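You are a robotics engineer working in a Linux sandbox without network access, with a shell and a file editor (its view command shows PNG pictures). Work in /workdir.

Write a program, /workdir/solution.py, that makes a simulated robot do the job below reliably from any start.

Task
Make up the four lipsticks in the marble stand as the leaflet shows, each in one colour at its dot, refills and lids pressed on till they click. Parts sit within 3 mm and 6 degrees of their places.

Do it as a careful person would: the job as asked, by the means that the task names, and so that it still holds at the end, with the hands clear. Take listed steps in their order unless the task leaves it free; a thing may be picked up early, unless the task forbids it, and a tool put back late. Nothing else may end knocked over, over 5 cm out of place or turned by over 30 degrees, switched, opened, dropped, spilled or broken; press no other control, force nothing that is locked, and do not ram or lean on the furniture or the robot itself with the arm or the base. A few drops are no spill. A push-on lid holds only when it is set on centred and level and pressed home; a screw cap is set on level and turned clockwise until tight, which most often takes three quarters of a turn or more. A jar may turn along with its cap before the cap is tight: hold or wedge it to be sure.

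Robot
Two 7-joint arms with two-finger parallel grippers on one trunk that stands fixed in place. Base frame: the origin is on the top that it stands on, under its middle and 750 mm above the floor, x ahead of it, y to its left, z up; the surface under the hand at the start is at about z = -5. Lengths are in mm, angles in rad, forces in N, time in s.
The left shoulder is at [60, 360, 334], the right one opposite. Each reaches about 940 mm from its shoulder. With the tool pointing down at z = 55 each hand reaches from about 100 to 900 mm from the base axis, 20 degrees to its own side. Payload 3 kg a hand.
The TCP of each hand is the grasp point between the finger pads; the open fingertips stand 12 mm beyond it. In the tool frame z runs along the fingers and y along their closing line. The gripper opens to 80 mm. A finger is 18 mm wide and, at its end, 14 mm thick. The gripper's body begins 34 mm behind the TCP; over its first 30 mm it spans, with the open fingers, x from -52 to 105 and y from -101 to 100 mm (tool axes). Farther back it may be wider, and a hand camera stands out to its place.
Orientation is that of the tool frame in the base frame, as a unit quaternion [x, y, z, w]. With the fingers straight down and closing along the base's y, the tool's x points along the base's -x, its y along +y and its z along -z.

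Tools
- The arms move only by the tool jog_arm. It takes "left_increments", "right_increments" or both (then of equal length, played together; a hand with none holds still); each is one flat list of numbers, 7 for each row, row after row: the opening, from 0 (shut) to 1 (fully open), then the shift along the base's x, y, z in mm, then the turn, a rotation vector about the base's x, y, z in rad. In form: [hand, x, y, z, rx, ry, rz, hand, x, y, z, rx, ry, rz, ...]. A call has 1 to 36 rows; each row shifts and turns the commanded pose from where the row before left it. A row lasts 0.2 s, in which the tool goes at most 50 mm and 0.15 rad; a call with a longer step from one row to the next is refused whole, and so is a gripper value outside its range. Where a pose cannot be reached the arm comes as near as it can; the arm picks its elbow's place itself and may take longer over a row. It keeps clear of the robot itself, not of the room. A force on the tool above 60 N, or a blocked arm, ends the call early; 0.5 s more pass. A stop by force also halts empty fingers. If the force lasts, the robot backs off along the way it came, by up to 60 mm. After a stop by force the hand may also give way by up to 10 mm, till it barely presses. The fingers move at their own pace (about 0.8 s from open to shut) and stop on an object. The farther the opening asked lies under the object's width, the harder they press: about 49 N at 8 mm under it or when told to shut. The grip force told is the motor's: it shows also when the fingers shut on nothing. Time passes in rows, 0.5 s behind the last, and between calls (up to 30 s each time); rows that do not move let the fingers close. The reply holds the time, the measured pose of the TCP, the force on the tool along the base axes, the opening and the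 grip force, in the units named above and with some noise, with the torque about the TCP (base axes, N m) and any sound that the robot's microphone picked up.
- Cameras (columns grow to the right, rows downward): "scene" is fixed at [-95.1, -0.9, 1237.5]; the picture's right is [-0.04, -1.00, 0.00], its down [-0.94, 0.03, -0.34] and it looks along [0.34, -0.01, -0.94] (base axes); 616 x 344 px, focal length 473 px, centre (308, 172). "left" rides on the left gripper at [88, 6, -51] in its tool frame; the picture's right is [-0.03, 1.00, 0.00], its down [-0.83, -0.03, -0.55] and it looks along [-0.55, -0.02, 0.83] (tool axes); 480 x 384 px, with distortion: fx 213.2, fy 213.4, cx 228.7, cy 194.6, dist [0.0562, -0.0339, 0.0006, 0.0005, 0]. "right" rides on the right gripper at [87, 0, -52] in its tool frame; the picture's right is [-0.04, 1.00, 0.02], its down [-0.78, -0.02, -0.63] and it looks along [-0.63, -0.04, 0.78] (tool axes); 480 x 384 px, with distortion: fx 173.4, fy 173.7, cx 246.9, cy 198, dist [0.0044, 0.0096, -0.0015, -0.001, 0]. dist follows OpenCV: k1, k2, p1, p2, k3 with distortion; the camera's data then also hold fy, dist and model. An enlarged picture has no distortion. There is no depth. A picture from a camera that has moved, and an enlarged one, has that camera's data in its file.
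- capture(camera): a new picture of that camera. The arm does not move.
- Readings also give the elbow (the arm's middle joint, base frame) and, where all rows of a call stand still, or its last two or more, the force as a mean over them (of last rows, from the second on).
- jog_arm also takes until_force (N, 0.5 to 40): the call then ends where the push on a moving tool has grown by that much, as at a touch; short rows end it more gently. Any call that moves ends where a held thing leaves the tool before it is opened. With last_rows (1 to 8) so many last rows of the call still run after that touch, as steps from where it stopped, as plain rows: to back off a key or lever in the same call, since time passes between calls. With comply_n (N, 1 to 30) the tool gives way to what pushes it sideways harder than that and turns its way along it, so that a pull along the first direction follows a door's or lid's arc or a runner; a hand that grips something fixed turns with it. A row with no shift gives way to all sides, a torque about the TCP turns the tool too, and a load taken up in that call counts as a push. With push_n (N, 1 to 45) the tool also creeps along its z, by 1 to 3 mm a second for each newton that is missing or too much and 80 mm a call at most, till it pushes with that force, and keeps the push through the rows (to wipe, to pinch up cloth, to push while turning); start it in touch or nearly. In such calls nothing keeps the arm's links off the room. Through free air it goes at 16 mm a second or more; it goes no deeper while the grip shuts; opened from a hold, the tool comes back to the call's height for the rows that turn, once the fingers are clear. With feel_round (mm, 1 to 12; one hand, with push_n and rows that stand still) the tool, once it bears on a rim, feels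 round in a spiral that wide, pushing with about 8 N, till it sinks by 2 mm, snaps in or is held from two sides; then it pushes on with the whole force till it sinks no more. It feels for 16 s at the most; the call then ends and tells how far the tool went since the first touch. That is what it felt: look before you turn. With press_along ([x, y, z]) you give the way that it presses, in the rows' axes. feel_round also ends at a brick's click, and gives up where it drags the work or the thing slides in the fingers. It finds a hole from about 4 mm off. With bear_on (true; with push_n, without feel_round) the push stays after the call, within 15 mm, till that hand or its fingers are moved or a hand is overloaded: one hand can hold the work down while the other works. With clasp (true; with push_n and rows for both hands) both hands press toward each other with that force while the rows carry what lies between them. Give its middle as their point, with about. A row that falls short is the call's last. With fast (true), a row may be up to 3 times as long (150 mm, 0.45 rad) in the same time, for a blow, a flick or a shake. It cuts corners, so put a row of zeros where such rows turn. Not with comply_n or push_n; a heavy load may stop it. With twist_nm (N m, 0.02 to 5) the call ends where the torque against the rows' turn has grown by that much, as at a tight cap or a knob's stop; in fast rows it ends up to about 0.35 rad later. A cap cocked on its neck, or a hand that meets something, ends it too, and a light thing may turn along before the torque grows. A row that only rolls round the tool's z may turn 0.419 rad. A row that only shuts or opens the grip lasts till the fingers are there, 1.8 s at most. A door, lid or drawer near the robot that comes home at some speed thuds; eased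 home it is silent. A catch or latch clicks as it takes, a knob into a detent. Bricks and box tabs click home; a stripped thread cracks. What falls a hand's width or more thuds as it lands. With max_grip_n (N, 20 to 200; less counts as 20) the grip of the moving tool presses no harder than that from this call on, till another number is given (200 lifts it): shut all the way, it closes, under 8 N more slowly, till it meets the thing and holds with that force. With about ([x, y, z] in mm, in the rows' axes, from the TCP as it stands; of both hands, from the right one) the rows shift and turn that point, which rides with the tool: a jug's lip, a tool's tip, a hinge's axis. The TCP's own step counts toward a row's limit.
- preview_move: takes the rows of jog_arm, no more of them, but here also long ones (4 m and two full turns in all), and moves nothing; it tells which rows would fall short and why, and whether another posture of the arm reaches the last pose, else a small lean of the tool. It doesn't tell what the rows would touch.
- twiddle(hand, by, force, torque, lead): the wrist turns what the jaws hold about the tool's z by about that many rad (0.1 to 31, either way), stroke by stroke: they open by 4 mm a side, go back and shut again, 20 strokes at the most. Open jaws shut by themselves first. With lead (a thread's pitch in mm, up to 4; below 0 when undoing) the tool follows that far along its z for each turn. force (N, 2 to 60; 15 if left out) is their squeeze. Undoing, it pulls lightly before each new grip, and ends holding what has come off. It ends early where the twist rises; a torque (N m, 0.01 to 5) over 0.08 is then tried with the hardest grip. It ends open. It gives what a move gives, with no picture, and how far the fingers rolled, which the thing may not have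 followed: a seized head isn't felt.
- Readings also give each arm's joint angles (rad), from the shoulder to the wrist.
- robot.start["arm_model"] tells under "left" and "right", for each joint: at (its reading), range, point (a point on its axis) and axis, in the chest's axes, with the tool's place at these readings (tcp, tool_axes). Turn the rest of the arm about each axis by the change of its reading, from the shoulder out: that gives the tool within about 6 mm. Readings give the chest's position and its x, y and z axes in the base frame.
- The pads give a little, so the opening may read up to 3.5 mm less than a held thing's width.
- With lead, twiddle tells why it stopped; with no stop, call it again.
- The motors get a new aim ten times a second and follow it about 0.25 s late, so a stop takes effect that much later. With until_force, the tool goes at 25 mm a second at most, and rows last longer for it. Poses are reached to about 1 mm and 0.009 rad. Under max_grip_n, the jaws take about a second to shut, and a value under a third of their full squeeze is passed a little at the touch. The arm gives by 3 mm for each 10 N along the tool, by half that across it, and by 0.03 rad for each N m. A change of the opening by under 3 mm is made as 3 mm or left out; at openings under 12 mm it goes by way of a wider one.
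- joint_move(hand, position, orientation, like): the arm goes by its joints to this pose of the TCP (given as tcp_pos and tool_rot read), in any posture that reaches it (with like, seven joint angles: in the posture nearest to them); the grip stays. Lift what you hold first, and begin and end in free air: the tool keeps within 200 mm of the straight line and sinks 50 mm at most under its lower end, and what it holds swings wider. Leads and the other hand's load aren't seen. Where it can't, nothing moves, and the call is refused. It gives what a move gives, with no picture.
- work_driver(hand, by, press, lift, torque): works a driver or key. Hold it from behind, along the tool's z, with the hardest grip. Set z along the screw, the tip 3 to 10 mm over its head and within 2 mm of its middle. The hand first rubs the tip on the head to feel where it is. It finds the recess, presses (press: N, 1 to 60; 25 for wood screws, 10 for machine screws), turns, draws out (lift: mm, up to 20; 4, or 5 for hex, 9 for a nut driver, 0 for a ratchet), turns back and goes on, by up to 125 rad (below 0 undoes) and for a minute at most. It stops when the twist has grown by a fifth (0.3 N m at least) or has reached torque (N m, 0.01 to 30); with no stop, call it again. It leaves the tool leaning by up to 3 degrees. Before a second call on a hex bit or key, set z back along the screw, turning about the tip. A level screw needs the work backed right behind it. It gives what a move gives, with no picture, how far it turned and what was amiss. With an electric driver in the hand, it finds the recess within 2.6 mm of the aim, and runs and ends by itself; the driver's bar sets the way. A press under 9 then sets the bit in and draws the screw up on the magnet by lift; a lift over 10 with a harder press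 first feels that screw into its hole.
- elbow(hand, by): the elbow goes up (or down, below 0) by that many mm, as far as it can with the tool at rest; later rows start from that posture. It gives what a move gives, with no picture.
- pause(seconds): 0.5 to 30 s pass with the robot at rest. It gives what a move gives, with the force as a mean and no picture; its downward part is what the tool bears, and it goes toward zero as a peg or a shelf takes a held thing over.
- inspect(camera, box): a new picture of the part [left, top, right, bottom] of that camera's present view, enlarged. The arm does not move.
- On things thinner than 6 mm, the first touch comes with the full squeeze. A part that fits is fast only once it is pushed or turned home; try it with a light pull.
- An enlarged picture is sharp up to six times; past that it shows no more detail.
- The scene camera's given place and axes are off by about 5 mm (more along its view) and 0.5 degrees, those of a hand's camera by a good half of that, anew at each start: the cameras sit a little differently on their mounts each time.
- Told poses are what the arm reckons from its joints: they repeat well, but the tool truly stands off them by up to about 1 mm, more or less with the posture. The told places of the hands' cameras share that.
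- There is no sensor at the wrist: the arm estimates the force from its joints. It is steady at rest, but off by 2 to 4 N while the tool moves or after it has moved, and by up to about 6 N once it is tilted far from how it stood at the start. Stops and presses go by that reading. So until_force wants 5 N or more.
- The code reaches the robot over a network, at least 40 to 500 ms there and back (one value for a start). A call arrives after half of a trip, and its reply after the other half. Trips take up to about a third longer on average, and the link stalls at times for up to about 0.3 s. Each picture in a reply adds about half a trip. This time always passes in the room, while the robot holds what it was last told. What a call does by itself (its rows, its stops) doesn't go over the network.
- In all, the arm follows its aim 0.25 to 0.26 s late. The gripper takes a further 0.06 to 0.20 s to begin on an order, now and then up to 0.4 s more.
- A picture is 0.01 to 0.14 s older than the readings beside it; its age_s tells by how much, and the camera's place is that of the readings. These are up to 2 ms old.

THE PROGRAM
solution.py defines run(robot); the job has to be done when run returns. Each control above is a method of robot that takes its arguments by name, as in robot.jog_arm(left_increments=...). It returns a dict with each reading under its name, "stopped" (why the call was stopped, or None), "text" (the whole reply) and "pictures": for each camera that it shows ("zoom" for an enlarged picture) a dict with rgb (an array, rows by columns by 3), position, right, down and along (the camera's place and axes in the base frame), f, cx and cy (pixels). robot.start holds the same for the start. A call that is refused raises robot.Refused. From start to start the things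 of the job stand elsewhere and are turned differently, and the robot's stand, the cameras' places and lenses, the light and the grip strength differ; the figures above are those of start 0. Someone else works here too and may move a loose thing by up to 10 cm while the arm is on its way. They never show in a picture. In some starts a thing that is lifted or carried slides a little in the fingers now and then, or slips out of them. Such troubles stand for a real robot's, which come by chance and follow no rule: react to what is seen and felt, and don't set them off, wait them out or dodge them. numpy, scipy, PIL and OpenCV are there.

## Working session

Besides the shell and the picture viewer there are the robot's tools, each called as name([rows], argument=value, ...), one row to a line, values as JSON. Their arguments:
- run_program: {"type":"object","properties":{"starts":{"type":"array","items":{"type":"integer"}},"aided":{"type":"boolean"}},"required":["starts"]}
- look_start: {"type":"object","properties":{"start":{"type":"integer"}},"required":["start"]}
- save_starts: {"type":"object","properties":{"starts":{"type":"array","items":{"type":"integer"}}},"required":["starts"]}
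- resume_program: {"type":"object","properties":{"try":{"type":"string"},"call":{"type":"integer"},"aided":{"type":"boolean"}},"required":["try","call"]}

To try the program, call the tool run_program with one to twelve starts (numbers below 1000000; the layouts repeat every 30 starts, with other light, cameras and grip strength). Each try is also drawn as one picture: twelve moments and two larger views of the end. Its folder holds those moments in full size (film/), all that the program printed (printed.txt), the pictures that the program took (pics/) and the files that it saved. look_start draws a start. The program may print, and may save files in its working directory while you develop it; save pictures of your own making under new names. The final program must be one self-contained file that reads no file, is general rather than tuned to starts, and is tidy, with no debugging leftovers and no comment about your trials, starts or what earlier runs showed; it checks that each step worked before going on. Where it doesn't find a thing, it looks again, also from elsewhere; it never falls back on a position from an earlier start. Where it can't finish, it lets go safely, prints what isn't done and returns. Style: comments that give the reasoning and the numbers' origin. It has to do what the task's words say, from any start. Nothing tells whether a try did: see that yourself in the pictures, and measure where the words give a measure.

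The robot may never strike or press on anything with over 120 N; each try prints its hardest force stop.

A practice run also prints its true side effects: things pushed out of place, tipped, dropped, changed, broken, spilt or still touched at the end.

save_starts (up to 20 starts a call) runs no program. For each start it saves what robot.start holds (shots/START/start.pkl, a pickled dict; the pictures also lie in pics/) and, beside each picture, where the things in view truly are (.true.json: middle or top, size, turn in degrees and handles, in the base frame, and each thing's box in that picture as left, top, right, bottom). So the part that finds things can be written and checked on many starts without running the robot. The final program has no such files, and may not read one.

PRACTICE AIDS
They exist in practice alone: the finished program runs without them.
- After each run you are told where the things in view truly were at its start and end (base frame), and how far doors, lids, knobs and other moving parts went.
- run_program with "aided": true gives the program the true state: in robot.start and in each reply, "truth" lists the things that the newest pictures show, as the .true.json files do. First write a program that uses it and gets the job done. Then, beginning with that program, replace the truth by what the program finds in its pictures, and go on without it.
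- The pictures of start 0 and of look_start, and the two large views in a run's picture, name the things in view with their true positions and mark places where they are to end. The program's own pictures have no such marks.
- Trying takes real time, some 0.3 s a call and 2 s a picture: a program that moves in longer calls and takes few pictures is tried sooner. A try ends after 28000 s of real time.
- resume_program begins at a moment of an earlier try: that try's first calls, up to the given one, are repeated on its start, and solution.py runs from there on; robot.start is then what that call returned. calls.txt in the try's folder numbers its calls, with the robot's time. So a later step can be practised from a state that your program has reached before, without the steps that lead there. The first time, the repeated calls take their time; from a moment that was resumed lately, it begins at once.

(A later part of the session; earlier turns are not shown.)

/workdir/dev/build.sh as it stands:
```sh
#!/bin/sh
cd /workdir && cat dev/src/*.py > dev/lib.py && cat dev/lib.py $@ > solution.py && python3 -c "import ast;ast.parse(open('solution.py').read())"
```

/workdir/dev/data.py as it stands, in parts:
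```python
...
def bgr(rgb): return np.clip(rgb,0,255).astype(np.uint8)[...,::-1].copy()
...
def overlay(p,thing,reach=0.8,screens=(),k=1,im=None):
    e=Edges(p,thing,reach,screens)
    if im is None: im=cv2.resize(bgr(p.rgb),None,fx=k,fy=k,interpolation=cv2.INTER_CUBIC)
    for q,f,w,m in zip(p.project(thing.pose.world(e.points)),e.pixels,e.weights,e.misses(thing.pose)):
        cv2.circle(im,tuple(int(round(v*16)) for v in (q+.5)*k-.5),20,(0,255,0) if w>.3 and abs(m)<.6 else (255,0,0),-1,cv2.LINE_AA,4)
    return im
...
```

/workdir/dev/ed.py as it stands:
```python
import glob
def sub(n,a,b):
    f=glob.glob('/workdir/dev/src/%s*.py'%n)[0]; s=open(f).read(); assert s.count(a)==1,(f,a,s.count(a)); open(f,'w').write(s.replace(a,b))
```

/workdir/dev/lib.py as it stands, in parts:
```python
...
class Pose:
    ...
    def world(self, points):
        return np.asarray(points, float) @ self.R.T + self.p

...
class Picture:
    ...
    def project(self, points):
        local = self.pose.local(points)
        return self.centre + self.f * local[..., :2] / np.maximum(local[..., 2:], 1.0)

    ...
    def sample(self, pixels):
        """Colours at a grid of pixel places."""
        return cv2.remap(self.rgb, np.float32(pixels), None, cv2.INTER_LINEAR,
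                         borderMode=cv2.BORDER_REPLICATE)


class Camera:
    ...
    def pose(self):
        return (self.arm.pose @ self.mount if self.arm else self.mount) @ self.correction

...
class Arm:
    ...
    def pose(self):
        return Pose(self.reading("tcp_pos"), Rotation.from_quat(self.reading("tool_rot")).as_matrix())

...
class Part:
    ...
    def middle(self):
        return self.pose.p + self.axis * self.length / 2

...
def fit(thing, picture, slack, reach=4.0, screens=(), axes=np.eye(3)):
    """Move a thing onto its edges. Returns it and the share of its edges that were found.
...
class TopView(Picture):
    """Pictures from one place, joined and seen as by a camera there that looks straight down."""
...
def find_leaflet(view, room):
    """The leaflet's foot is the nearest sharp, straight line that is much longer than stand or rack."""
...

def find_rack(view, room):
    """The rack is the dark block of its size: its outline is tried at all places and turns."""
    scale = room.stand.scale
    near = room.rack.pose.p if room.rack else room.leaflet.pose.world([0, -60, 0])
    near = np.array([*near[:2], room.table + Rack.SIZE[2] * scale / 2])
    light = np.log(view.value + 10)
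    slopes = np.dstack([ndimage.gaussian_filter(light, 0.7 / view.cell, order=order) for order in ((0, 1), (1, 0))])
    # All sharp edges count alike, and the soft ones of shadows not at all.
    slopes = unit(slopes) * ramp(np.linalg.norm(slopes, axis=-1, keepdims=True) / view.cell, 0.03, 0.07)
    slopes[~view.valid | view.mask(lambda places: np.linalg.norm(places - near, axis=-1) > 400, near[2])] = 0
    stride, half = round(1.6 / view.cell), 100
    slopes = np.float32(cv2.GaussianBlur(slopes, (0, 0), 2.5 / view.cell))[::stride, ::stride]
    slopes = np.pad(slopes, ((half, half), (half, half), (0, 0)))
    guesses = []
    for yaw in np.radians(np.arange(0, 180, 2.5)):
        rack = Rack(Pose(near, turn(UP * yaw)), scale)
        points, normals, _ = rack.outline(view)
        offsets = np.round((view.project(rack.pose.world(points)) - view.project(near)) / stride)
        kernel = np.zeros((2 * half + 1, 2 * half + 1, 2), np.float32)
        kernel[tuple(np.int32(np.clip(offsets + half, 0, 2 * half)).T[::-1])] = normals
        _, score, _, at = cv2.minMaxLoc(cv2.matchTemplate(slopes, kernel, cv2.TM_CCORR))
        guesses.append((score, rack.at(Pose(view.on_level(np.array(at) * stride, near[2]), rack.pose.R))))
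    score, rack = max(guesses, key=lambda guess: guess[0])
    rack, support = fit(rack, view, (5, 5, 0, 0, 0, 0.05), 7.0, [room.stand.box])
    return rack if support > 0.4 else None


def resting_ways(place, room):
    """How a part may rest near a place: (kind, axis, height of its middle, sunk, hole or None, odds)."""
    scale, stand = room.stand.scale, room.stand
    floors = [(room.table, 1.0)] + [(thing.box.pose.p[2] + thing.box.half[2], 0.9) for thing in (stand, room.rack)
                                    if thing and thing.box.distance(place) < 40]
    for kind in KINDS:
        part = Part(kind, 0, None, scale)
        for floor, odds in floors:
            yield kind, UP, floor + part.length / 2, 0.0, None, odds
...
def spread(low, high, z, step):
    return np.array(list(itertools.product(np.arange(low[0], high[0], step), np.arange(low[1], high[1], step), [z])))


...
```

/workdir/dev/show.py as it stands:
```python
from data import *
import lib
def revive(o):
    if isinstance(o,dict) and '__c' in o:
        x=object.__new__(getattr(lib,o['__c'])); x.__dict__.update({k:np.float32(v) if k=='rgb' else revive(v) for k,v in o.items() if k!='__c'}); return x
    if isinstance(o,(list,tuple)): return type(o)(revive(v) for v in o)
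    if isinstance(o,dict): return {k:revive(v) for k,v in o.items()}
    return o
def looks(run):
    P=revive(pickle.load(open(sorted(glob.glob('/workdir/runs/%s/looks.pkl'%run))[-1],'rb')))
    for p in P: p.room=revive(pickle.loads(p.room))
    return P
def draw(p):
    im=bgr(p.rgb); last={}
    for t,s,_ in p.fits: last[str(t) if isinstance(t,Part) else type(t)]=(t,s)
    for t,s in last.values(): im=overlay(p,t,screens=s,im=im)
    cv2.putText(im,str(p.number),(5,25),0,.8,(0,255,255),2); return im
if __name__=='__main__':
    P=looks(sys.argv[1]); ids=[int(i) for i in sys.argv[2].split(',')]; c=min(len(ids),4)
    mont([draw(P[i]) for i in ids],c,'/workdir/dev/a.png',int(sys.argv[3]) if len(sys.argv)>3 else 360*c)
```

```bash
cd /workdir/dev && grep -n "class Rack" -A32 src/40_things.py; grep -n "^def fit" -B2 -A62 src/50_fitting.py; grep -n "^def likeness" -A26 src/*.py; cat > r2.py <<'E'
from show import *
import lib
P=looks('055_start135')
room=P[24].room
view=lib.TopView(P[16:25],*lib.WORK_AREA,room.table+10,0.8)
r=lib.find_rack(view,room); print(r.pose.p, lib.fit(r,view,(5,5,0,0,0,.05),7.0,[room.stand.box])[1])
im=overlay(view,r,screens=[room.stand.box],im=bgr(view.rgb))
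c=view.project(np.array([350,30,0.])).astype(int)
cv2.imwrite('a.png',cv2.resize(im[c[1]-250:c[1]+250,c[0]-250:c[0]+250],None,fx=1.8,fy=1.8))
E
python3 r2.py
```

```text
151:class Rack:
152-    """The dark refill rack. Its frame is in its middle, x along it."""
153-
154-    SIZE = np.array([199.0, 39.0, 19.5])
155-    FLOORS = np.array([[x, 0.0, -3.8] for x in (-75.0, -25.0, 25.0, 75.0)])
156-
157-    def __init__(self, pose, scale):
158-        self.pose, self.scale, self.middle = pose, scale, pose.p
159-        self.box = Box(pose, self.SIZE * scale / 2)
160-
161-    def at(self, pose):
162-        return Rack(pose, self.scale)
163-
164-    def outline(self, picture):
165-        corners = np.array(list(itertools.product((-1, 1), repeat=3))) * self.box.half
166-        hull = corners[cv2.convexHull(np.float32(picture.project(self.pose.world(corners))),
167-                                      clockwise=True, returnPoints=False).ravel()]
168-        sides = [np.linspace(a, b, int(np.linalg.norm(b - a) / 3))[1:-1]
169-                 for a, b in zip(hull, np.roll(hull, -1, axis=0))]
170-        points, tangents = np.vstack(sides), np.vstack([np.gradient(side, axis=0) for side in sides])
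171-        normals = picture.edge(self.pose.world(points), tangents @ self.pose.R.T)[1]
172-        return points, normals, np.tile([BLACK, PLAIN], (len(points), 1))
173-
174-
175-class Leaflet:
176-    """The leaflet's board. Its frame is in the middle of its lower edge, x to the right, y away from the robot."""
177-
178-    LEAN, ASPECT = np.radians(30), 0.73
179-
180-    def __init__(self, pose, width):
181-        self.pose, self.width, self.middle = pose, width, pose.p
182-        face = pose @ Pose(np.zeros(3), turn([-self.LEAN, 0, 0]))
183-        self.box = Box.between((-width / 2, 0, 0), (width / 2, 14, self.ASPECT * width)).carried(face)
63-
64-
65:def fit(thing, picture, slack, reach=4.0, screens=(), axes=np.eye(3)):
66-    """Move a thing onto its edges. Returns it and the share of its edges that were found.
67-
68-    slack tells how far it may be off along (mm) and about (rad) the given axes; 0 holds it.
69-    """
70-    def moved(x):
71-        spin = turn(axes @ (x[3:] * slack[3:]))
72-        place = thing.middle + spin @ (thing.pose.p - thing.middle) + axes @ (x[:3] * slack[:3])
73-        return Pose(place, spin @ thing.pose.R)
74-
75-    x = np.zeros(6)
76-    for narrowed in (reach, reach * 0.6, reach * 0.3, 1.0, 0.8):
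77-        edges = Edges(picture, thing.at(moved(x)), max(narrowed, 0.8), screens)
78-        for tolerance in np.geomspace(narrowed, max(narrowed / 5, edges.mm / 2), 5):
79-            misses = edges.misses(moved(x))
80-            slopes = np.column_stack([edges.misses(moved(x + 0.01 * d)) - misses for d in np.eye(6)]) / 0.01
81-            # Neighbouring edge points share their errors, so each counts as good to 1 mm only.
82-            trust = edges.weights / (1 + (misses / tolerance) ** 2) ** 2
83-            x -= np.linalg.solve(slopes.T * trust @ slopes + np.eye(6), slopes.T @ (trust * misses) + x)
84-    return thing.at(moved(x)), edges.support(moved(x))
85-
86-
87-def calibrate(views, stand, top):
88-    """Corrections for the hand cameras, the stand at its true scale, and the worst miss in mm.
89-
90-    views holds (hand, picture, the stand as fitted in it), taken with the hands at several
91-    heights and turns; top is the height of the stand's top, as touched.
92-    """
93-    def unpack(x):
94-        corrections = {hand: Pose(v[:3], turn(v[3:])) for hand, v in zip(HANDS, x[4:].reshape(2, 6))}
95-        pose = Pose([*(stand.pose.p[:2] + x[:2]), top], turn(UP * x[2]) @ stand.pose.R)
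96-        return corrections, Stand(pose, stand.scale + x[3], stand.colours)
97-
98-    def misses(x):
99-        corrections, true = unpack(x)
100-        # A hand camera is told to about 3 mm and 0.3 degrees, and the arm is true to about 0.5 mm.
101-        rows = [(x[4:].reshape(4, 3) / [[3.0], [0.005], [3.0], [0.005]]).ravel()]
102-        for hand, picture, seen in views:
103-            holes = Stand.HOLES[picture.shows(seen.pose.world(Stand.HOLES * seen.scale), 40)]
104-            before_lens = picture.pose.local(seen.pose.world(holes * seen.scale)) * true.scale / seen.scale
105-            places = (picture.pose @ corrections[hand]).world(before_lens)
106-            rows.append((places - true.pose.world(holes * true.scale)).ravel() / 0.5)
107-        return np.concatenate(rows)
108-
109-    result = least_squares(misses, np.zeros(16), loss="soft_l1", f_scale=2.0, x_scale="jac")
110-    return *unpack(result.x), 0.5 * np.abs(result.fun[12:]).max(initial=0)
111-
112-
113-def scene_correction(told, seen, stand):
114-    """The correction of the scene camera's pose that puts the stand it saw where the stand is."""
115-    marks = np.vstack([Stand.HOLES, Stand.DOTS])
116-    rays = unit(told.local(seen.pose.world(marks * seen.scale)))
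117-
118-    def misses(x):
119-        before_lens = (told @ Pose(x[:3], turn(x[3:]))).local(stand.pose.world(marks * stand.scale))
120-        # It is told to about 5 mm, more along its view, and 0.5 degrees.
121-        return np.concatenate([np.cross(before_lens, rays).ravel() / 0.3, x / [5, 5, 10, 0.009, 0.009, 0.009]])
122-
123-    x = least_squares(misses, np.zeros(6), x_scale="jac").x
124-    return Pose(x[:3], turn(x[3:]))
src/50_fitting.py:6:def likeness(rgb, level, palest=0.14):
src/50_fitting.py-7-    """How much each pixel is like each look (last axis), from 0 to 1. level is the table's brightness."""
src/50_fitting.py-8-    hsv = cv2.cvtColor(np.float32(rgb).reshape(-1, 1, 3), cv2.COLOR_RGB2HSV).reshape(rgb.shape)
src/50_fitting.py-9-    hue, saturation, value = (hsv[..., 0] - 180) % 360 + 180, hsv[..., 1], hsv[..., 2]
src/50_fitting.py-10-    coloured = ramp(saturation, palest, 0.32) * ramp(saturation * value, 7, 20)
src/50_fitting.py-11-    # Balanced on the marble, the hues run purple 265, pink 328, red 353, orange 380 and
src/50_fitting.py-12-    # gold 402. Pink is paler than red and gold paler than orange, so those borders slant.
src/50_fitting.py-13-    borders = [245, 295, 352 - 16 * saturation, 368, 380 + 14 * saturation, 432]
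src/50_fitting.py-14-    past = [ramp(hue - border, -3, 3) for border in borders]
src/50_fitting.py-15-    purple, pink, red, orange, gold = (coloured * (a - b) for a, b in zip(past, past[1:]))
src/50_fitting.py-16-    black = ramp(value / level, 0.62, 0.3) * (1 - coloured)
src/50_fitting.py-17-    return np.stack([red, orange, pink, purple, gold, black, 0 * black], axis=-1)
src/50_fitting.py-18-
src/50_fitting.py-19-
src/50_fitting.py-20-class Edges:
src/50_fitting.py-21-    """Where a picture shows a thing's edges, searched up to reach mm from where they are expected."""
src/50_fitting.py-22-
src/50_fitting.py-23-    def __init__(self, picture, thing, reach, screens=()):
src/50_fitting.py-24-        points, normals, looks = thing.outline(picture)
src/50_fitting.py-25-        places = thing.pose.world(points)
src/50_fitting.py-26-        keep = (looks[:, 0] != looks[:, 1]) & picture.shows(places, 4)
src/50_fitting.py-27-        for screen in screens:
src/50_fitting.py-28-            keep &= ~screen.hides(picture.pose.p, places, 1.0)
src/50_fitting.py-29-        self.picture, self.points, self.normals = picture, points[keep], normals[keep]
src/50_fitting.py-30-        self.mm = picture.pixel_size(thing.middle)
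src/50_fitting.py-31-        self.pixels, self.weights = picture.project(places[keep]), np.zeros(keep.sum())
src/50_fitting.py-32-        if keep.any():
[235.85  17.08   2.68] 0.0
```

View /workdir/dev/a.png

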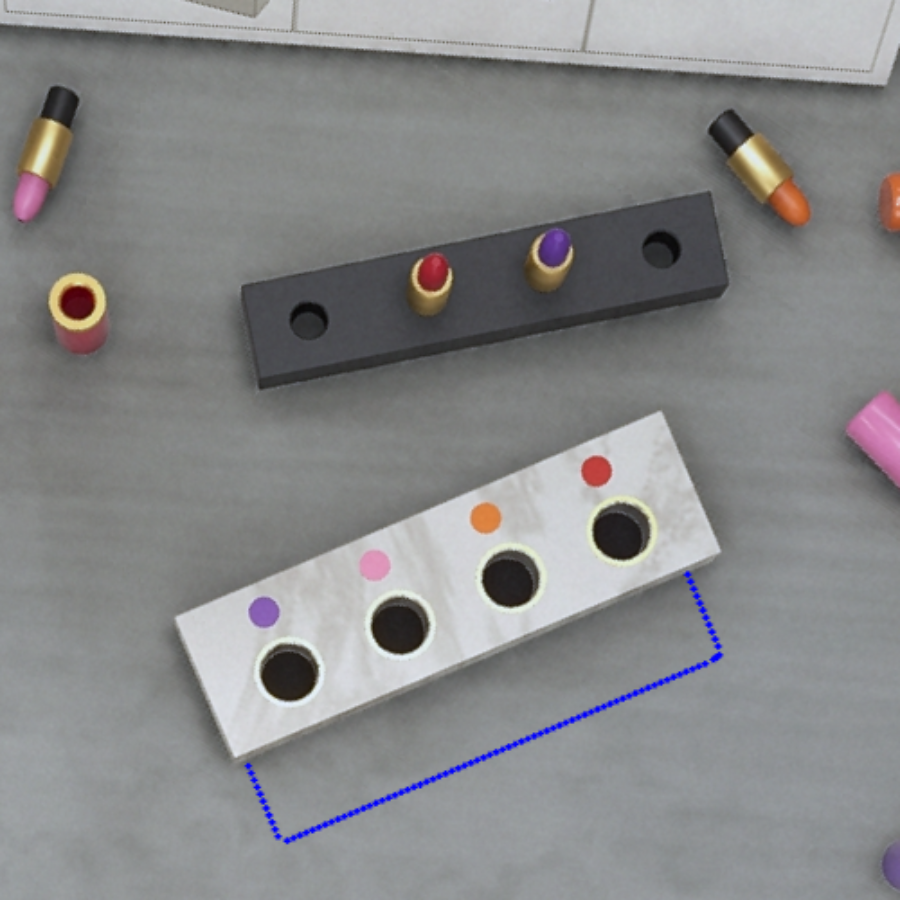

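```bash
cd /workdir/dev && sed -n 32,63p src/50_fitting.py; cat > r3.py <<'E'
from show import *
import lib
from lib import *
P=looks('055_start135')
room=P[24].room
view=lib.TopView(P[16:25],*lib.WORK_AREA,room.table+10,0.8)
src=open('src/60_finding.py').read()
a=src.index('def find_rack'); b=src.index('def resting_ways')
code=src[a:b].replace("    score, rack = max(guesses","    for g in guesses[::2]: print(round(g[0],1), g[1].pose.p.round(), np.degrees(np.arctan2(g[1].pose.R[1,0],g[1].pose.R[0,0])).round())\n    score, rack = max(guesses").replace("    return rack if","    print(support)\n    return rack if")
exec(code,vars(lib))
print(room.rack.pose.p, room.stand.scale)
print(lib.find_rack(view,room).pose.p)
E
python3 r3.py
```

```text
        if keep.any():
            self.search(looks[keep], reach / self.mm)

    def search(self, looks, reach):
        step = max(1.0, reach / 14)
        offsets = np.arange(-int(reach / step) - 6, int(reach / step) + 7) * step
        lines = self.pixels[:, None] + offsets[:, None] * self.normals[:, None]
        beside = self.normals[:, None, ::-1] * [-1, 1]
        rgb = np.mean([self.picture.sample(lines + k * beside) for k in (-1.2, 0, 1.2)], axis=0)
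        like = likeness(rgb, self.picture.level, palest=0.03)
        # Black has to stand out against shadows too, so here it counts by the ratio of brightness.
        like[..., BLACK] = -np.log(rgb.max(axis=-1) + 8)
        rows = np.arange(len(lines))
        change = ndimage.gaussian_filter1d(like[rows, :, looks[:, 1]] - like[rows, :, looks[:, 0]], 1.6, order=1) * 5
        best = 4 + np.argmax((np.minimum(change, 1.2) * (1 - 0.4 * np.abs(offsets) / offsets[-1]))[:, 4:-4], axis=1)
        # The looks tell which edge it is; the steepest change of colour next to it tells where exactly.
        steep = np.linalg.norm(ndimage.gaussian_filter1d(rgb, 0.8, axis=1, order=1), axis=-1)
        peak = best - 2 + np.argmax(steep[rows[:, None], best[:, None] + np.arange(-2, 3)], axis=1)
        before, at, after = (steep[rows, peak + k] for k in (-1, 0, 1))
        fraction = np.clip((after - before) / np.maximum(2 * (2 * at - before - after), 1e-6), -0.5, 0.5)
        self.pixels = self.pixels + (offsets[peak] + fraction * step)[:, None] * self.normals
        self.weights = ramp(change[rows, best], 0.15, 0.5)

    def misses(self, pose):
        """How far, in mm, the edges of the thing at that pose lie from those found."""
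        return dot(self.picture.project(pose.world(self.points)) - self.pixels, self.normals) * self.mm

    def support(self, pose):
        """The share of the expected edges that are there."""
        hits = (np.abs(self.misses(pose)) < max(0.6, self.mm)) & (self.weights > 0.3)
        return hits.sum() / max(len(hits), 30)

[429.69  -0.32   5.3 ] 1.0539152394552294
13.5 [648. 266.   3.] 0.0
19.6 [646. 266.   3.] 5.0
10.1 [338.  -2.   3.] 10.0
12.4 [322.  80.   3.] 15.0
13.3 [358. -93.   3.] 20.0
13.1 [286. 186.   3.] 25.0
12.4 [362. -90.   3.] 30.0
12.7 [453. -88.   3.] 35.0
14.1 [ 374. -104.    3.] 40.0
13.7 [533. -90.   3.] 45.0
13.9 [ 360. -102.    3.] 50.0
13.3 [ 397. -163.    3.] 55.0
12.8 [552. -14.   3.] 60.0
13.3 [421. 117.   3.] 65.0
12.3 [606.  86.   3.] 70.0
22.0 [585.  27.   3.] 75.0
21.5 [577. -19.   3.] 80.0
24.4 [547.  72.   3.] 85.0
17.7 [ 429. -125.    3.] 90.0
15.9 [ 501. -216.    3.] 95.0
40.6 [419.  18.   3.] 100.0
21.5 [418.  16.   3.] 105.0
28.3 [234.  16.   3.] 110.0
33.2 [237.   8.   3.] 115.0
16.7 [278. -77.   3.] 120.0
14.5 [397. -24.   3.] 125.0
17.3 [400. -22.   3.] 130.0
14.6 [400. -24.   3.] 135.0
11.3 [402. -24.   3.] 140.0
13.0 [379. -42.   3.] 145.0
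11.7 [427. -42.   3.] 150.0
12.6 [493. 234.   3.] 155.0
23.3 [ 579. -206.    3.] 160.0
20.3 [ 577. -208.    3.] 165.0
15.8 [557. 171.   3.] 170.0
14.3 [630.  75.   3.] 175.0
0.42073170731707316
[235.85  17.08   2.68]
```

```bash
cd /workdir/dev && ls ../runs/*/looks.pkl | wc -l; ls ../runs/*/looks.pkl | sed 's/.*runs.//;s/.looks.pkl//' | tr '\n' ' '; cat u3.py; df -h /workdir | tail -1; nproc
```

```text
110
014_start0 015_start1 015_start2 015_start3 015_start5 016_start18 016_start22 016_start5 016_start9 017_start14 017_start18 017_start22 017_start4 017_start7 017_start8 023_start10 023_start18 023_start22 023_start27 023_start6 023_start9 025_start0 026_start18 026_start20 026_start24 026_start26 026_start27 027_start0 028_start11 028_start12 028_start13 028_start15 028_start16 028_start17 034_start15 035_start19 035_start21 035_start23 035_start25 035_start28 035_start29 035_start40 035_start45 038_start39 038_start44 038_start55 038_start58 038_start59 038_start75 039_start0 039_start11 039_start19 039_start2 039_start21 041_start0 041_start12 041_start16 041_start3 042_start0 042_start16 042_start3 043_start12 043_start14 043_start21 043_start26 043_start3 043_start7 044_start0 044_start12 045_start0 045_start12 046_start0 047_start14 047_start21 047_start6 048_start13 048_start21 048_start6 049_start12 049_start6 049_start7 050_start12 050_start6 050_start7 051_start100 051_start102 051_start108 051_start110 051_start112 051_start114 051_start116 051_start117 051_start118 051_start91 051_start95 051_start99 052_start112 053_start112 054_start112 055_start112 055_start124 055_start127 055_start128 055_start131 055_start134 055_start135 055_start136 055_start137 055_start142 055_start149 from show import *
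import lib
def cached(run,ids):
    f='/workdir/dev/sel_%s_%s.pkl'%(run,hash(tuple(ids))%99999)
    if not os.path.exists(f): P=looks(run); pickle.dump({i:P[i] for i in ids},open(f,'wb'))
    return pickle.load(open(f,'rb'))
G=lib.find_parts.__globals__
_fit=G['fit']; _ex=G['explain']; S={}
def ex(*a):
    g=_ex(*a); S.clear(); S.update({id(x[2]):(x[0]/g[0][0],x[1]) for x in g}); print('  blob',COLOURS[a[2]],len(a[3])); return g
def ft(t,*a,**k):
    r=_fit(t,*a,**k)
    if id(t) in S: print('     ',t,t.middle.round(),t.axis.round(1),'rel %.2f share %.2f'%S[id(t)],'sup %.2f'%r[1])
    return r
G['fit']=ft; G['explain']=ex
def find(ps,mid,rad):
    room=ps[0].room; room.leaflet=room.leaflet.at(room.leaflet.pose); mid=np.array(mid,float)
    v=TopView(ps,mid[:2]-rad,mid[:2]+rad,room.table+10,.8 if rad>=150 else .6); print([p.number for p in ps])
    r=lib.find_parts(v,room); print('  =>',[(str(p),p.middle.round().tolist(),p.axis.round(1).tolist()) for p in r]); return v
if __name__=='__main__':
    P=cached('039_start2',[220,232,253,255,259,260])
    for p in P.values(): find([p],(469,-203),150)
/dev/vda        252G   13G   69G  16% /
2
```

```bash
cd /workdir/dev && cat > r4.py <<'E'
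from show import *
import lib, re
from lib import *
src=open('src/60_finding.py').read()
a=src.index('def find_rack'); b=src.index('    score, rack = max(guesses')
exec(src[a:b].replace('def find_rack','def guesses_rack')+"    return guesses\n",vars(lib))
runs={}
for f in sorted(glob.glob('/workdir/runs/*/looks.pkl')):
    r=f.split('/')[-2]
    if int(r[:3])>=23: runs.setdefault(r[4:],r)
for r in list(runs.values())[int(sys.argv[1])::2]:
    try: P=looks(r)
    except Exception as e: print(r,'ERR',e); continue
    groups=[];cur=[]
    for p in P:
        if p.cam=='scene': cur.append(p)
        elif cur: groups.append(cur); cur=[]
    for g in [g for g in groups if len(g)>=8][1:4]:
        room=g[-1].room
        if not room.stand or not room.leaflet: continue
        view=lib.TopView(g[-9:],*lib.WORK_AREA,room.table+10,0.8)
        out=[]
        gs=sorted(lib.guesses_rack(view,room),key=lambda g:-g[0]); seen=[]
        for s,k in gs:
            if any(np.linalg.norm(k.middle-m)<25 for m in seen): continue
            seen.append(k.middle)
            k2,sup=lib.fit(k,view,(5,5,0,0,0,.05),7.0,[room.stand.box])
            px=view.project(k2.pose.world(lib.spread((-90,-14),(90,15),9,4)*k2.scale))
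            dark=np.median(view.sample(px).max(-1))/view.table_light[tuple(np.int32(np.clip(view.project(k2.middle),0,view.size-1))[::-1])]
            out.append('%s s%.0f u%.2f d%.2f'%(k2.middle[:2].round().astype(int),s,sup,dark))
            if len(seen)==4: break
        print(r,g[0].number,' | '.join(out),flush=True)
    del P
E
(python3 r4.py 0 > r4a.txt 2>&1 &  python3 r4.py 1 > r4b.txt 2>&1; wait); cat r4a.txt r4b.txt | cut -c1-150
```

```text
Traceback (most recent call last):
  File "/workdir/dev/r4.py", line 29, in <module>
    dark=np.median(view.sample(px).max(-1))/view.table_light[tuple(np.int32(np.clip(view.project(k2.middle),0,view.size-1))[::-1])]
                   ~~~~~~~~~~~^^^^
  File "/workdir/dev/lib.py", line 297, in sample
    return cv2.remap(self.rgb, np.float32(pixels), None, cv2.INTER_LINEAR,
           ~~~~~~~~~^^^^^^^^^^^^^^^^^^^^^^^^^^^^^^^^^^^^^^^^^^^^^^^^^^^^^^
cv2.error: OpenCV(4.12.0) /io/opencv/modules/imgproc/src/imgwarp.cpp:1821: error: (-215:Assertion failed) ((map1.type() == CV_32FC2 || map1.type() == 

Traceback (most recent call last):
  File "/workdir/dev/r4.py", line 29, in <module>
    dark=np.median(view.sample(px).max(-1))/view.table_light[tuple(np.int32(np.clip(view.project(k2.middle),0,view.size-1))[::-1])]
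                   ~~~~~~~~~~~^^^^
  File "/workdir/dev/lib.py", line 297, in sample
    return cv2.remap(self.rgb, np.float32(pixels), None, cv2.INTER_LINEAR,
           ~~~~~~~~~^^^^^^^^^^^^^^^^^^^^^^^^^^^^^^^^^^^^^^^^^^^^^^^^^^^^^^
cv2.error: OpenCV(4.12.0) /io/opencv/modules/imgproc/src/imgwarp.cpp:1821: error: (-215:Assertion failed) ((map1.type() == CV_32FC2 || map1.type() == 
```

```bash
cd /workdir/dev && sed -i 's/view.sample(px)/view.sample(px[None])/' r4.py; (python3 r4.py 0 > r4a.txt 2>&1 &  python3 r4.py 1 > r4b.txt 2>&1; wait); cat r4a.txt r4b.txt | cut -c1-112
```

```text
023_start10 49 [427 101] s51 u0.87 d0.62 | [262  78] s28 u0.02 d0.88 | [491 -37] s25 u0.38 d1.16 | [498  81] s24
023_start6 33 [448 120] s61 u0.88 d0.49 | [697  89] s26 u0.48 d0.91 | [633 364] s25 u0.36 d0.82 | [634 -69] s23 
026_start24 24 [358  44] s66 u0.84 d0.54 | [ 586 -157] s28 u0.43 d0.89 | [-12  47] s27 u0.45 d0.47 | [496  78] s
026_start24 71 [358  44] s72 u0.91 d0.53 | [ 500 -152] s28 u0.46 d0.84 | [-12  47] s27 u0.43 d0.47 | [496  78] s
028_start13 56 [436  77] s57 u0.91 d0.47 | [ 567 -216] s23 u0.42 d0.97 | [280  34] s23 u0.00 d0.91 | [502 -13] s
035_start28 73 [498 -18] s61 u0.92 d0.56 | [ 597 -315] s29 u0.49 d0.80 | [ 590 -105] s22 u0.30 d0.84 | [653 168]
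039_start2 42 [448  56] s55 u0.89 d0.58 | [ 624 -192] s22 u0.46 d0.96 | [515 150] s19 u0.22 d1.03 | [539 -28] s1
039_start2 60 [448  56] s55 u0.89 d0.58 | [ 624 -192] s21 u0.46 d0.96 | [515 150] s19 u0.22 d1.03 | [413  40] s1
039_start2 83 [448  55] s55 u0.89 d0.58 | [ 624 -192] s21 u0.46 d0.96 | [515 150] s19 u0.23 d1.04 | [539 -28] s1
043_start14 19 [437 187] s46 u0.90 d0.66 | [624  -1] s22 u0.47 d0.85 | [554 323] s17 u0.18 d1.13 | [395 166] s16
043_start14 44 [437 187] s46 u0.90 d0.66 | [624  -1] s22 u0.47 d0.85 | [554 323] s17 u0.17 d1.13 | [392  88] s17
043_start14 57 [437 187] s46 u0.90 d0.66 | [624  -1] s21 u0.47 d0.86 | [392  88] s17 u0.13 d1.00 | [554 323] s17
051_start100 18 [427 102] s44 u0.94 d0.61 | [267  79] s30 u0.07 d0.89 | [ 562 -161] s30 u0.49 d0.84 | [603 362] 
051_start108 15 [478  -4] s53 u0.93 d0.53 | [ 605 -247] s25 u0.49 d0.85 | [395 -79] s21 u0.21 d0.95 | [ 470 -106
051_start112 15 [455  -4] s69 u0.92 d0.59 | [436 -21] s29 u0.09 d0.61 | [492 315] s28 u0.40 d0.98 | [ 589 -213] 
051_start116 18 [420  67] s47 u0.99 d0.54 | [519  70] s32 u0.20 d1.23 | [ 300 -111] s27 u0.39 d0.89 | [ 314 -193
051_start118 15 [499 -17] s46 u0.90 d0.72 | [315 -24] s28 u0.04 d0.85 | [ 596 -332] s23 u0.43 d0.98 | [311 -65] 
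051_start118 36 [499 -17] s47 u0.90 d0.72 | [315 -24] s28 u0.04 d0.85 | [ 596 -332] s24 u0.43 d0.98 | [311 -66] 
051_start95 18 [480 -90] s56 u0.84 d0.58 | [327 -64] s30 u0.00 d0.80 | [ 621 -317] s28 u0.45 d0.92 | [618 170] s
055_start124 15 [419 121] s48 u0.75 d0.72 | [380 116] s35 u0.66 d0.96 | [480 231] s34 u0.24 d1.17 | [274 139] s2
055_start124 75 [419 120] s58 u0.91 d0.71 | [272 152] s32 u0.13 d0.90 | [533 382] s27 u0.44 d0.96 | [ 607 -117] 
055_start128 18 [419 -87] s61 u0.89 d0.59 | [404 -40] s27 u0.08 d0.56 | [ 500 -355] s26 u0.41 d0.96 | [395 -62] 
055_start136 18 [486  65] s53 u0.94 d0.55 | [ 584 -204] s27 u0.47 d0.83 | [313  44] s24 u0.05 d0.83 | [575  -5] 
055_start136 36 [486  65] s54 u0.94 d0.54 | [ 584 -204] s27 u0.47 d0.83 | [306  43] s27 u0.20 d0.90 | [595  65] 
055_start142 15 [455  -4] s62 u0.88 d0.68 | [490  97] s21 u0.18 d0.93 | [516 268] s21 u0.43 d1.00 | [412  26] s1
023_start18 49 [478  -3] s52 u0.91 d0.54 | [ 602 -272] s27 u0.41 d0.97 | [546 -98] s17 u0.07 d1.09 | [560  72] s
023_start18 62 [478  -3] s52 u0.91 d0.54 | [ 602 -272] s27 u0.41 d0.97 | [546 -98] s17 u0.07 d1.09 | [560  72] s
023_start18 75 [478  -3] s52 u0.91 d0.54 | [ 602 -272] s27 u0.41 d0.97 | [546 -98] s17 u0.07 d1.09 | [560  72] s
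023_start27 30 [398 -13] s49 u0.90 d0.54 | [509  88] s31 u0.24 d1.16 | [ 528 -291] s25 u0.43 d0.86 | [616 221] s
023_start27 53 [398 -13] s48 u0.91 d0.53 | [509  88] s30 u0.26 d1.16 | [ 528 -291] s25 u0.43 d0.86 | [616 221] s
023_start27 73 [398 -13] s48 u0.90 d0.53 | [509  88] s31 u0.24 d1.16 | [ 528 -291] s25 u0.43 d0.86 | [616 221] s
023_start9 64 [491  75] s50 u0.80 d0.52 | [230  72] s22 u0.00 d0.88 | [616 345] s21 u0.41 d0.96 | [ 650 -167] s1
026_start20 34 [ 373 -106] s58 u0.86 d0.59 | [ 473 -388] s33 u0.42 d0.89 | [166 -94] s30 u0.24 d0.91 | [556  92]
026_start26 33 [420  68] s60 u0.85 d0.43 | [690 160] s29 u0.34 d0.82 | [518  77] s25 u0.07 d1.12 | [ 304 -105] s
026_start26 56 [420  68] s60 u0.85 d0.43 | [690 160] s29 u0.34 d0.82 | [518  77] s25 u0.08 d1.12 | [ 304 -112] s
028_start12 61 [481 -85] s55 u0.91 d0.59 | [ 614 -372] s29 u0.42 d0.96 | [276 -93] s28 u0.01 d0.86 | [631 168] s
028_start15 50 [419  15] s62 u0.95 d0.59 | [238  14] s37 u0.41 d0.83 | [256 -34] s32 u0.05 d0.87 | [ 608 -214] s
028_start15 72 [419  15] s62 u0.94 d0.59 | [238  14] s36 u0.41 d0.83 | [ 608 -214] s30 u0.43 d0.95 | [547  72] s
028_start15 87 [419  15] s61 u0.94 d0.59 | [236  19] s36 u0.37 d0.83 | [ 608 -214] s30 u0.43 d0.95 | [246  -5] s
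035_start21 30 [487  26] s54 u0.88 d0.46 | [307  24] s29 u0.04 d0.83 | [ 687 -183] s26 u0.43 d0.86 | [ 577 -298]
035_start29 37 [450   7] s62 u1.00 d0.50 | [281  24] s28 u0.14 d0.93 | [528  75] s26 u0.08 d1.25 | [575 -42] s23
038_start44 40 [437 187] s49 u0.95 d0.69 | [626   9] s34 u0.45 d0.86 | [409 246] s20 u0.08 d0.64 | [540 231] s19
038_start44 72 [438 187] s49 u0.97 d0.66 | [626   9] s34 u0.45 d0.86 | [540 231] s19 u0.31 d0.99 | [543 203] s19
038_start58 20 [499 -16] s49 u0.90 d0.63 | [ 601 -310] s28 u0.50 d0.82 | [418 -56] s28 u0.06 d1.02 | [311 -21] s
038_start58 56 [499 -16] s51 u0.91 d0.62 | [ 601 -310] s28 u0.50 d0.82 | [311 -22] s27 u0.41 d0.92 | [ 587 -104]
038_start58 105 [499 -16] s53 u0.91 d0.57 | [ 601 -310] s28 u0.50 d0.83 | [305 -35] s27 u0.41 d0.90 | [ 589 -104
041_start3 17 [476 163] s47 u0.85 d0.61 | [281  90] s33 u0.29 d0.87 | [592 354] s28 u0.45 d0.96 | [ 609 -122] s2
043_start7 30 [ 424 -120] s46 u0.87 d0.64 | [ 552 -399] s26 u0.43 d0.88 | [581 129] s23 u0.43 d1.00 | [ 406 -197
043_start7 44 [ 424 -120] s48 u0.86 d0.67 | [ 419 -207] s28 u0.41 d0.58 | [ 552 -399] s26 u0.43 d0.88 | [581 129
043_start7 55 [ 424 -120] s48 u0.86 d0.66 | [ 552 -399] s26 u0.43 d0.89 | [582 129] s23 u0.43 d0.99 | [ 264 -109
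051_start110 19 [ 372 -107] s56 u0.87 d0.54 | [458 -44] s29 u0.14 d1.20 | [ 473 -392] s26 u0.42 d0.94 | [553  89
051_start114 18 [359  44] s73 u0.84 d0.55 | [ 552 -167] s27 u0.43 d0.88 | [499  75] s24 u0.30 d0.83 | [675 268] 
051_start117 18 [399 -13] s52 u0.84 d0.62 | [ 524 -283] s29 u0.45 d0.85 | [371  -9] s21 u0.08 d0.63 | [485  65] 
051_start91 14 [375  87] s36 u0.82 d0.60 | [502 185] s32 u0.38 d1.27 | [342  83] s26 u0.06 d0.76 | [565 336] s24
051_start99 18 [490  76] s50 u0.93 d0.60 | [ 599 -243] s33 u0.17 d0.62 | [310 128] s33 u0.39 d0.89 | [ 632 -233]
055_start127 18 [ 424 -120] s49 u0.92 d0.64 | [ 554 -417] s25 u0.41 d0.98 | [ 405 -199] s21 u0.11 d0.55 | [ 663 
055_start131 15 [476 -23] s72 u0.78 d0.44 | [570  89] s39 u0.24 d1.16 | [474  51] s35 u0.21 d0.42 | [607 -83] s2
055_start135 15 [236  17] s42 u0.42 d0.89 | [420  16] s41 u0.91 d0.62 | [ 579 -208] s28 u0.37 d0.97 | [549  73] 
055_start137 15 [479  -1] s51 u0.95 d0.65 | [ 576 -265] s25 u0.45 d0.87 | [429  10] s22 u0.11 d1.05 | [461  72] 
055_start149 15 [450   7] s74 u0.88 d0.49 | [409  49] s31 u0.25 d0.61 | [525  91] s30 u0.14 d1.09 | [561 245] s2
055_start149 67 [450   7] s77 u0.95 d0.49 | [526  91] s32 u0.15 d1.09 | [519 131] s24 u0.12 d1.05 | [561 245] s2
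```

```bash
cd /workdir/dev && python3 - <<'E'
from ed import sub
sub('60','''    score, rack = max(guesses, key=lambda guess: guess[0])
    rack, support = fit(rack, view, (5, 5, 0, 0, 0, 0.05), 7.0, [room.stand.box])
    return rack if support > 0.4 else None
''','''    guesses.sort(key=lambda guess: -guess[0])
    rack, support = max((fit(rack, view, (5, 5, 0, 0, 0, 0.05), 7.0, [room.stand.box]) for _, rack in guesses[:10]),
                        key=lambda fitted: fitted[1])
    return rack if support > 0.55 else None   # any long, straight edge gives nearly half of the outline
''')
E
./build.sh dbg.py
cat > r5.py <<'E'
from show import *
import lib, re, time
from lib import *
runs={}
for f in sorted(glob.glob('/workdir/runs/*/looks.pkl')):
    r=f.split('/')[-2]
    if int(r[:3])>=23: runs.setdefault(r[4:],r)
for r in list(runs.values())[int(sys.argv[1])::2]:
    P=looks(r)
    groups=[];cur=[]
    for p in P:
        if p.cam=='scene': cur.append(p)
        elif cur: groups.append(cur); cur=[]
    out=[]
    last=P[-1].room
    for g in [g for g in groups if len(g)>=8][:2]:
        room=g[-1].room
        view=lib.TopView(g[-9:],*lib.WORK_AREA,room.table+10,0.8)
        if not room.stand:
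            view=lib.TopView(g[:9],*lib.WORK_AREA,room.table+10,0.8)
            room.stand=last.stand; room.leaflet=last.leaflet
        room.rack=None
        t=time.time(); k=lib.find_rack(view,room); t=time.time()-t; l=lib.find_leaflet(view,room)
        out.append('%s leaf %s w%.0f %.1fs'%(k and (k.middle-last.rack.middle)[:2].round().astype(int), l and (l.middle-last.leaflet.middle)[:2].round().astype(int), l.width if l else 0,t))
    print(r,' | '.join(out),flush=True)
    del P
E
(python3 r5.py 0 > r4a.txt 2>&1 &  python3 r5.py 1 > r4b.txt 2>&1; wait); cat r4a.txt r4b.txt | sed 's/  */ /g' | cut -c1-112; grep -h "Leaflet sup\|Rack sup" ../runs/05[15]_*/log.txt | awk '{print $3, ($5<0.6?"low":"ok")}' | sort | uniq -c
```

```text
023_start10 [0 0] leaf [-1 0] w448 1.6s | [ 0 -1] leaf [ -5 -62] w316 1.7s
023_start22 [0 1] leaf [ 2 -2] w444 1.7s
023_start6 [0 0] leaf [0 0] w440 1.8s | [0 0] leaf [ 3 -6] w428 1.7s
025_start0 [0 0] leaf [0 0] w400 1.8s
026_start24 [1 1] leaf [0 2] w408 1.7s | [0 0] leaf [-1 0] w412 1.7s
028_start11 [1 0] leaf [1 0] w436 1.6s
028_start13 [1 0] leaf [1 7] w408 1.7s | [0 0] leaf [ -3 -33] w328 1.6s
028_start16 [-2 -1] leaf [-2 -4] w412 1.8s
035_start19 
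035_start23 [0 0] leaf [-2 0] w440 1.7s
035_start28 [1 0] leaf [0 0] w424 1.6s | [0 0] leaf [-1 0] w424 1.6s
035_start40 [-1 0] leaf [-1 -2] w452 1.6s
038_start39 [ 0 -1] leaf [0 4] w456 1.6s
038_start55 [1 1] leaf [0 0] w420 1.5s
038_start59 [-3 0] leaf [-3 0] w392 1.6s
039_start2 [1 1] leaf [1 0] w440 1.7s | [ 0 -1] leaf [ 0 -2] w428 1.8s
043_start14 [2 1] leaf [0 3] w420 1.6s | [1 0] leaf [ 7 -33] w352 1.6s
051_start100 [-7 0] leaf [-8 -1] w444 1.4s | [0 0] leaf [-2 0] w444 1.6s
051_start108 [10 4] leaf [10 5] w432 1.6s | [ 0 -1] leaf [-1 0] w436 1.6s
051_start112 [ 5 12] leaf [ 9 14] w460 1.7s | [0 1] leaf [5 1] w456 1.6s
051_start116 [-8 -1] leaf [-10 9] w420 1.6s | [0 0] leaf [0 0] w416 1.6s
051_start118 [ 0 -1] leaf [ 0 -1] w424 1.6s | [1 1] leaf [0 0] w424 1.6s
051_start95 [-6 8] leaf [-7 10] w420 1.6s | [-1 0] leaf [-2 -2] w424 1.7s
055_start124 [-3 6] leaf [-3 5] w432 1.7s | [0 2] leaf [1 0] w432 1.7s
055_start128 [-4 6] leaf [-3 6] w452 1.7s | [-2 0] leaf [-1 0] w452 1.6s
055_start134 [ 0 -1] leaf [0 0] w404 1.9s | [0 0] leaf [-1 0] w412 1.7s
055_start136 [11 -7] leaf [13 -8] w416 1.5s | [-1 0] leaf [ 0 -1] w412 1.6s
055_start142 [1 4] leaf [4 6] w436 1.7s | [-1 0] leaf [2 0] w432 1.7s
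023_start18 [-1 0] leaf [-2 -4] w420 1.7s | [0 0] leaf [ -2 -26] w376 1.7s
023_start27 [2 0] leaf [ 0 -2] w448 1.7s | [1 0] leaf [-1 -2] w448 1.7s
023_start9 [-2 -9] leaf [ -3 -10] w448 1.7s | [0 0] leaf [ 0 -2] w448 1.8s
026_start20 [4 0] leaf [ 3 -1] w420 1.8s | [1 0] leaf [ 0 -4] w412 1.7s
026_start26 [ 0 -1] leaf [-5 15] w396 1.7s | [0 1] leaf [0 0] w428 1.7s
028_start12 [-1 -1] leaf [-1 2] w460 1.7s | [0 0] leaf [0 2] w460 1.8s
028_start15 [-1 1] leaf [-2 0] w408 1.6s | [0 0] leaf [ -3 -42] w324 1.6s
028_start17 [2 1] leaf [3 8] w420 1.6s
035_start21 [-1 0] leaf [ 2 12] w416 1.6s | [-1 0] leaf [-2 -4] w440 1.6s
035_start25 [1 0] leaf [ 0 -2] w420 1.5s
035_start29 [-2 1] leaf [-3 4] w396 1.6s | [-1 0] leaf [ 2 -14] w360 1.7s
035_start45 [-2 -1] leaf [-3 0] w408 1.7s
038_start44 [0 1] leaf [1 0] w420 1.7s | [-1 0] leaf [0 0] w420 1.6s
038_start58 [1 0] leaf [ 6 27] w356 1.6s | [0 0] leaf [ 0 -2] w416 1.5s
038_start75 [-2 -1] leaf [1 0] w404 1.6s
041_start3 [2 1] leaf [1 0] w404 1.6s | [1 1] leaf [-1 0] w404 1.7s
043_start7 [-1 0] leaf [-2 -2] w448 1.6s | [0 0] leaf [ 0 -2] w456 1.6s
051_start102 
051_start110 [-3 4] leaf [-5 -1] w416 1.6s | [1 0] leaf [0 0] w412 1.5s
051_start114 [6 7] leaf [4 8] w404 1.6s | [1 1] leaf [-1 0] w408 1.6s
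051_start117 [ 2 -5] leaf [-1 -4] w448 1.7s | [1 0] leaf [-3 -4] w440 1.7s
051_start91 [ -8 -10] leaf [-11 -12] w408 1.7s | [1 0] leaf [-2 0] w408 1.7s
051_start99 [7 0] leaf [8 4] w456 1.7s | [-1 0] leaf [0 0] w444 1.8s
055_start127 [-12 2] leaf [-10 2] w452 1.6s | [-1 -1] leaf [0 0] w452 1.7s
055_start131 [-2 -5] leaf [-3 -6] w440 1.6s | [ 1 -1] leaf [0 0] w436 1.6s
055_start135 [194 -18] leaf [ 9 -16] w408 1.7s | [185 -1] leaf [0 0] w408 1.6s
055_start137 [4 6] leaf [5 4] w436 1.5s | [-1 0] leaf [0 0] w424 1.6s
055_start149 [-10 -2] leaf [-10 -3] w400 1.6s | [0 0] leaf [0 0] w404 1.6s
     20 Leaflet ok
     20 Rack low
     48 Rack okcat: dbg.py: No such file or directory
```

```bash
cd /workdir/dev && grep -n "0.55 else None" src/60_finding.py; grep -n "beyond" src/80_eyes.py; ./build.sh dev/dbg.py; grep "Rack sup" ../runs/05[15]_*/log.txt | sed 's/..\/runs\///;s/\/log.txt://;s/  */ /g' | awk '$6<0.6' | cut -c1-100
```

```text
138:    return rack if support > 0.55 else None   # any long, straight edge gives nearly half of the outline
121:            # An arm cannot fold closer than 320 mm to its shoulder, so it looks a little beyond a near stand.
122:            beyond = max(370 - np.linalg.norm(offset), 0) * heading(facing)
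124:                if self.go_and_see(room.stand.middle + beyond, heights, [arm], facing + np.array(turns)):
051_start102 fit pic52 Rack sup 0.50 d [ 0.9 -0.1 0. ] rot [0. 0. 0.1]
051_start102 fit pic57 Rack sup 0.34 d [ 1.2 -2.2 0. ] rot [ 0. 0. -0.2]
051_start102 fit pic63 Rack sup 0.44 d [ 1.8 -2.4 0. ] rot [0. 0. 0.]
051_start108 fit pic59 Rack sup 0.39 d [-0.4 0. 0. ] rot [ 0. 0. -0.]
051_start112 fit pic41 Rack sup 0.47 d [-0.9 -0.2 0. ] rot [ 0. 0. -0.1]
051_start112 fit pic52 Rack sup 0.57 d [1.2 0. 0. ] rot [ 0. 0. -0.2]
051_start118 fit pic72 Rack sup 0.52 d [-0. -0.9 0. ] rot [0. 0. 0.]
051_start99 fit pic52 Rack sup 0.59 d [-0.9 -0.1 0. ] rot [0. 0. 0.1]
055_start112 fit pic43 Rack sup 0.45 d [-0.8 -0.2 0. ] rot [ 0. 0. -0.1]
055_start112 fit pic54 Rack sup 0.57 d [0.7 0.3 0. ] rot [ 0. 0. -0.2]
055_start112 fit pic55 Rack sup 0.58 d [-0.7 0.7 0. ] rot [0. 0. 0.]
055_start112 fit pic56 Rack sup 0.58 d [ 0.5 -0.6 0. ] rot [ 0. 0. -0.1]
055_start112 fit pic63 Rack sup 0.55 d [-0.3 -0.8 0. ] rot [ 0. 0. -0.1]
055_start124 fit pic51 Rack sup 0.32 d [0.6 0.5 0. ] rot [ 0. 0. -0.1]
055_start127 fit pic51 Rack sup 0.51 d [1. 0.2 0. ] rot [ 0. 0. -0.1]
055_start127 fit pic57 Rack sup 0.48 d [-0.5 -0.2 0. ] rot [0. 0. 0.2]
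055_start128 fit pic53 Rack sup 0.57 d [0.9 0.4 0. ] rot [0. 0. 0.]
055_start137 fit pic48 Rack sup 0.30 d [ 0.6 -0.1 0. ] rot [0. 0. 0.]
055_start137 fit pic59 Rack sup 0.54 d [0.5 0.2 0. ] rot [ 0. 0. -0.1]
055_start142 fit pic53 Rack sup 0.52 d [-0.9 0.6 0. ] rot [0. 0. 0.1]
```

```bash
cd /workdir && dev/build.sh dev/dbg.py && wc -l solution.py dev/lib.py && awk 'length>120' dev/lib.py | wc -l; pgrep -fa python | head
```

```text
  2379 solution.py
  2320 dev/lib.py
  4699 total
0
```

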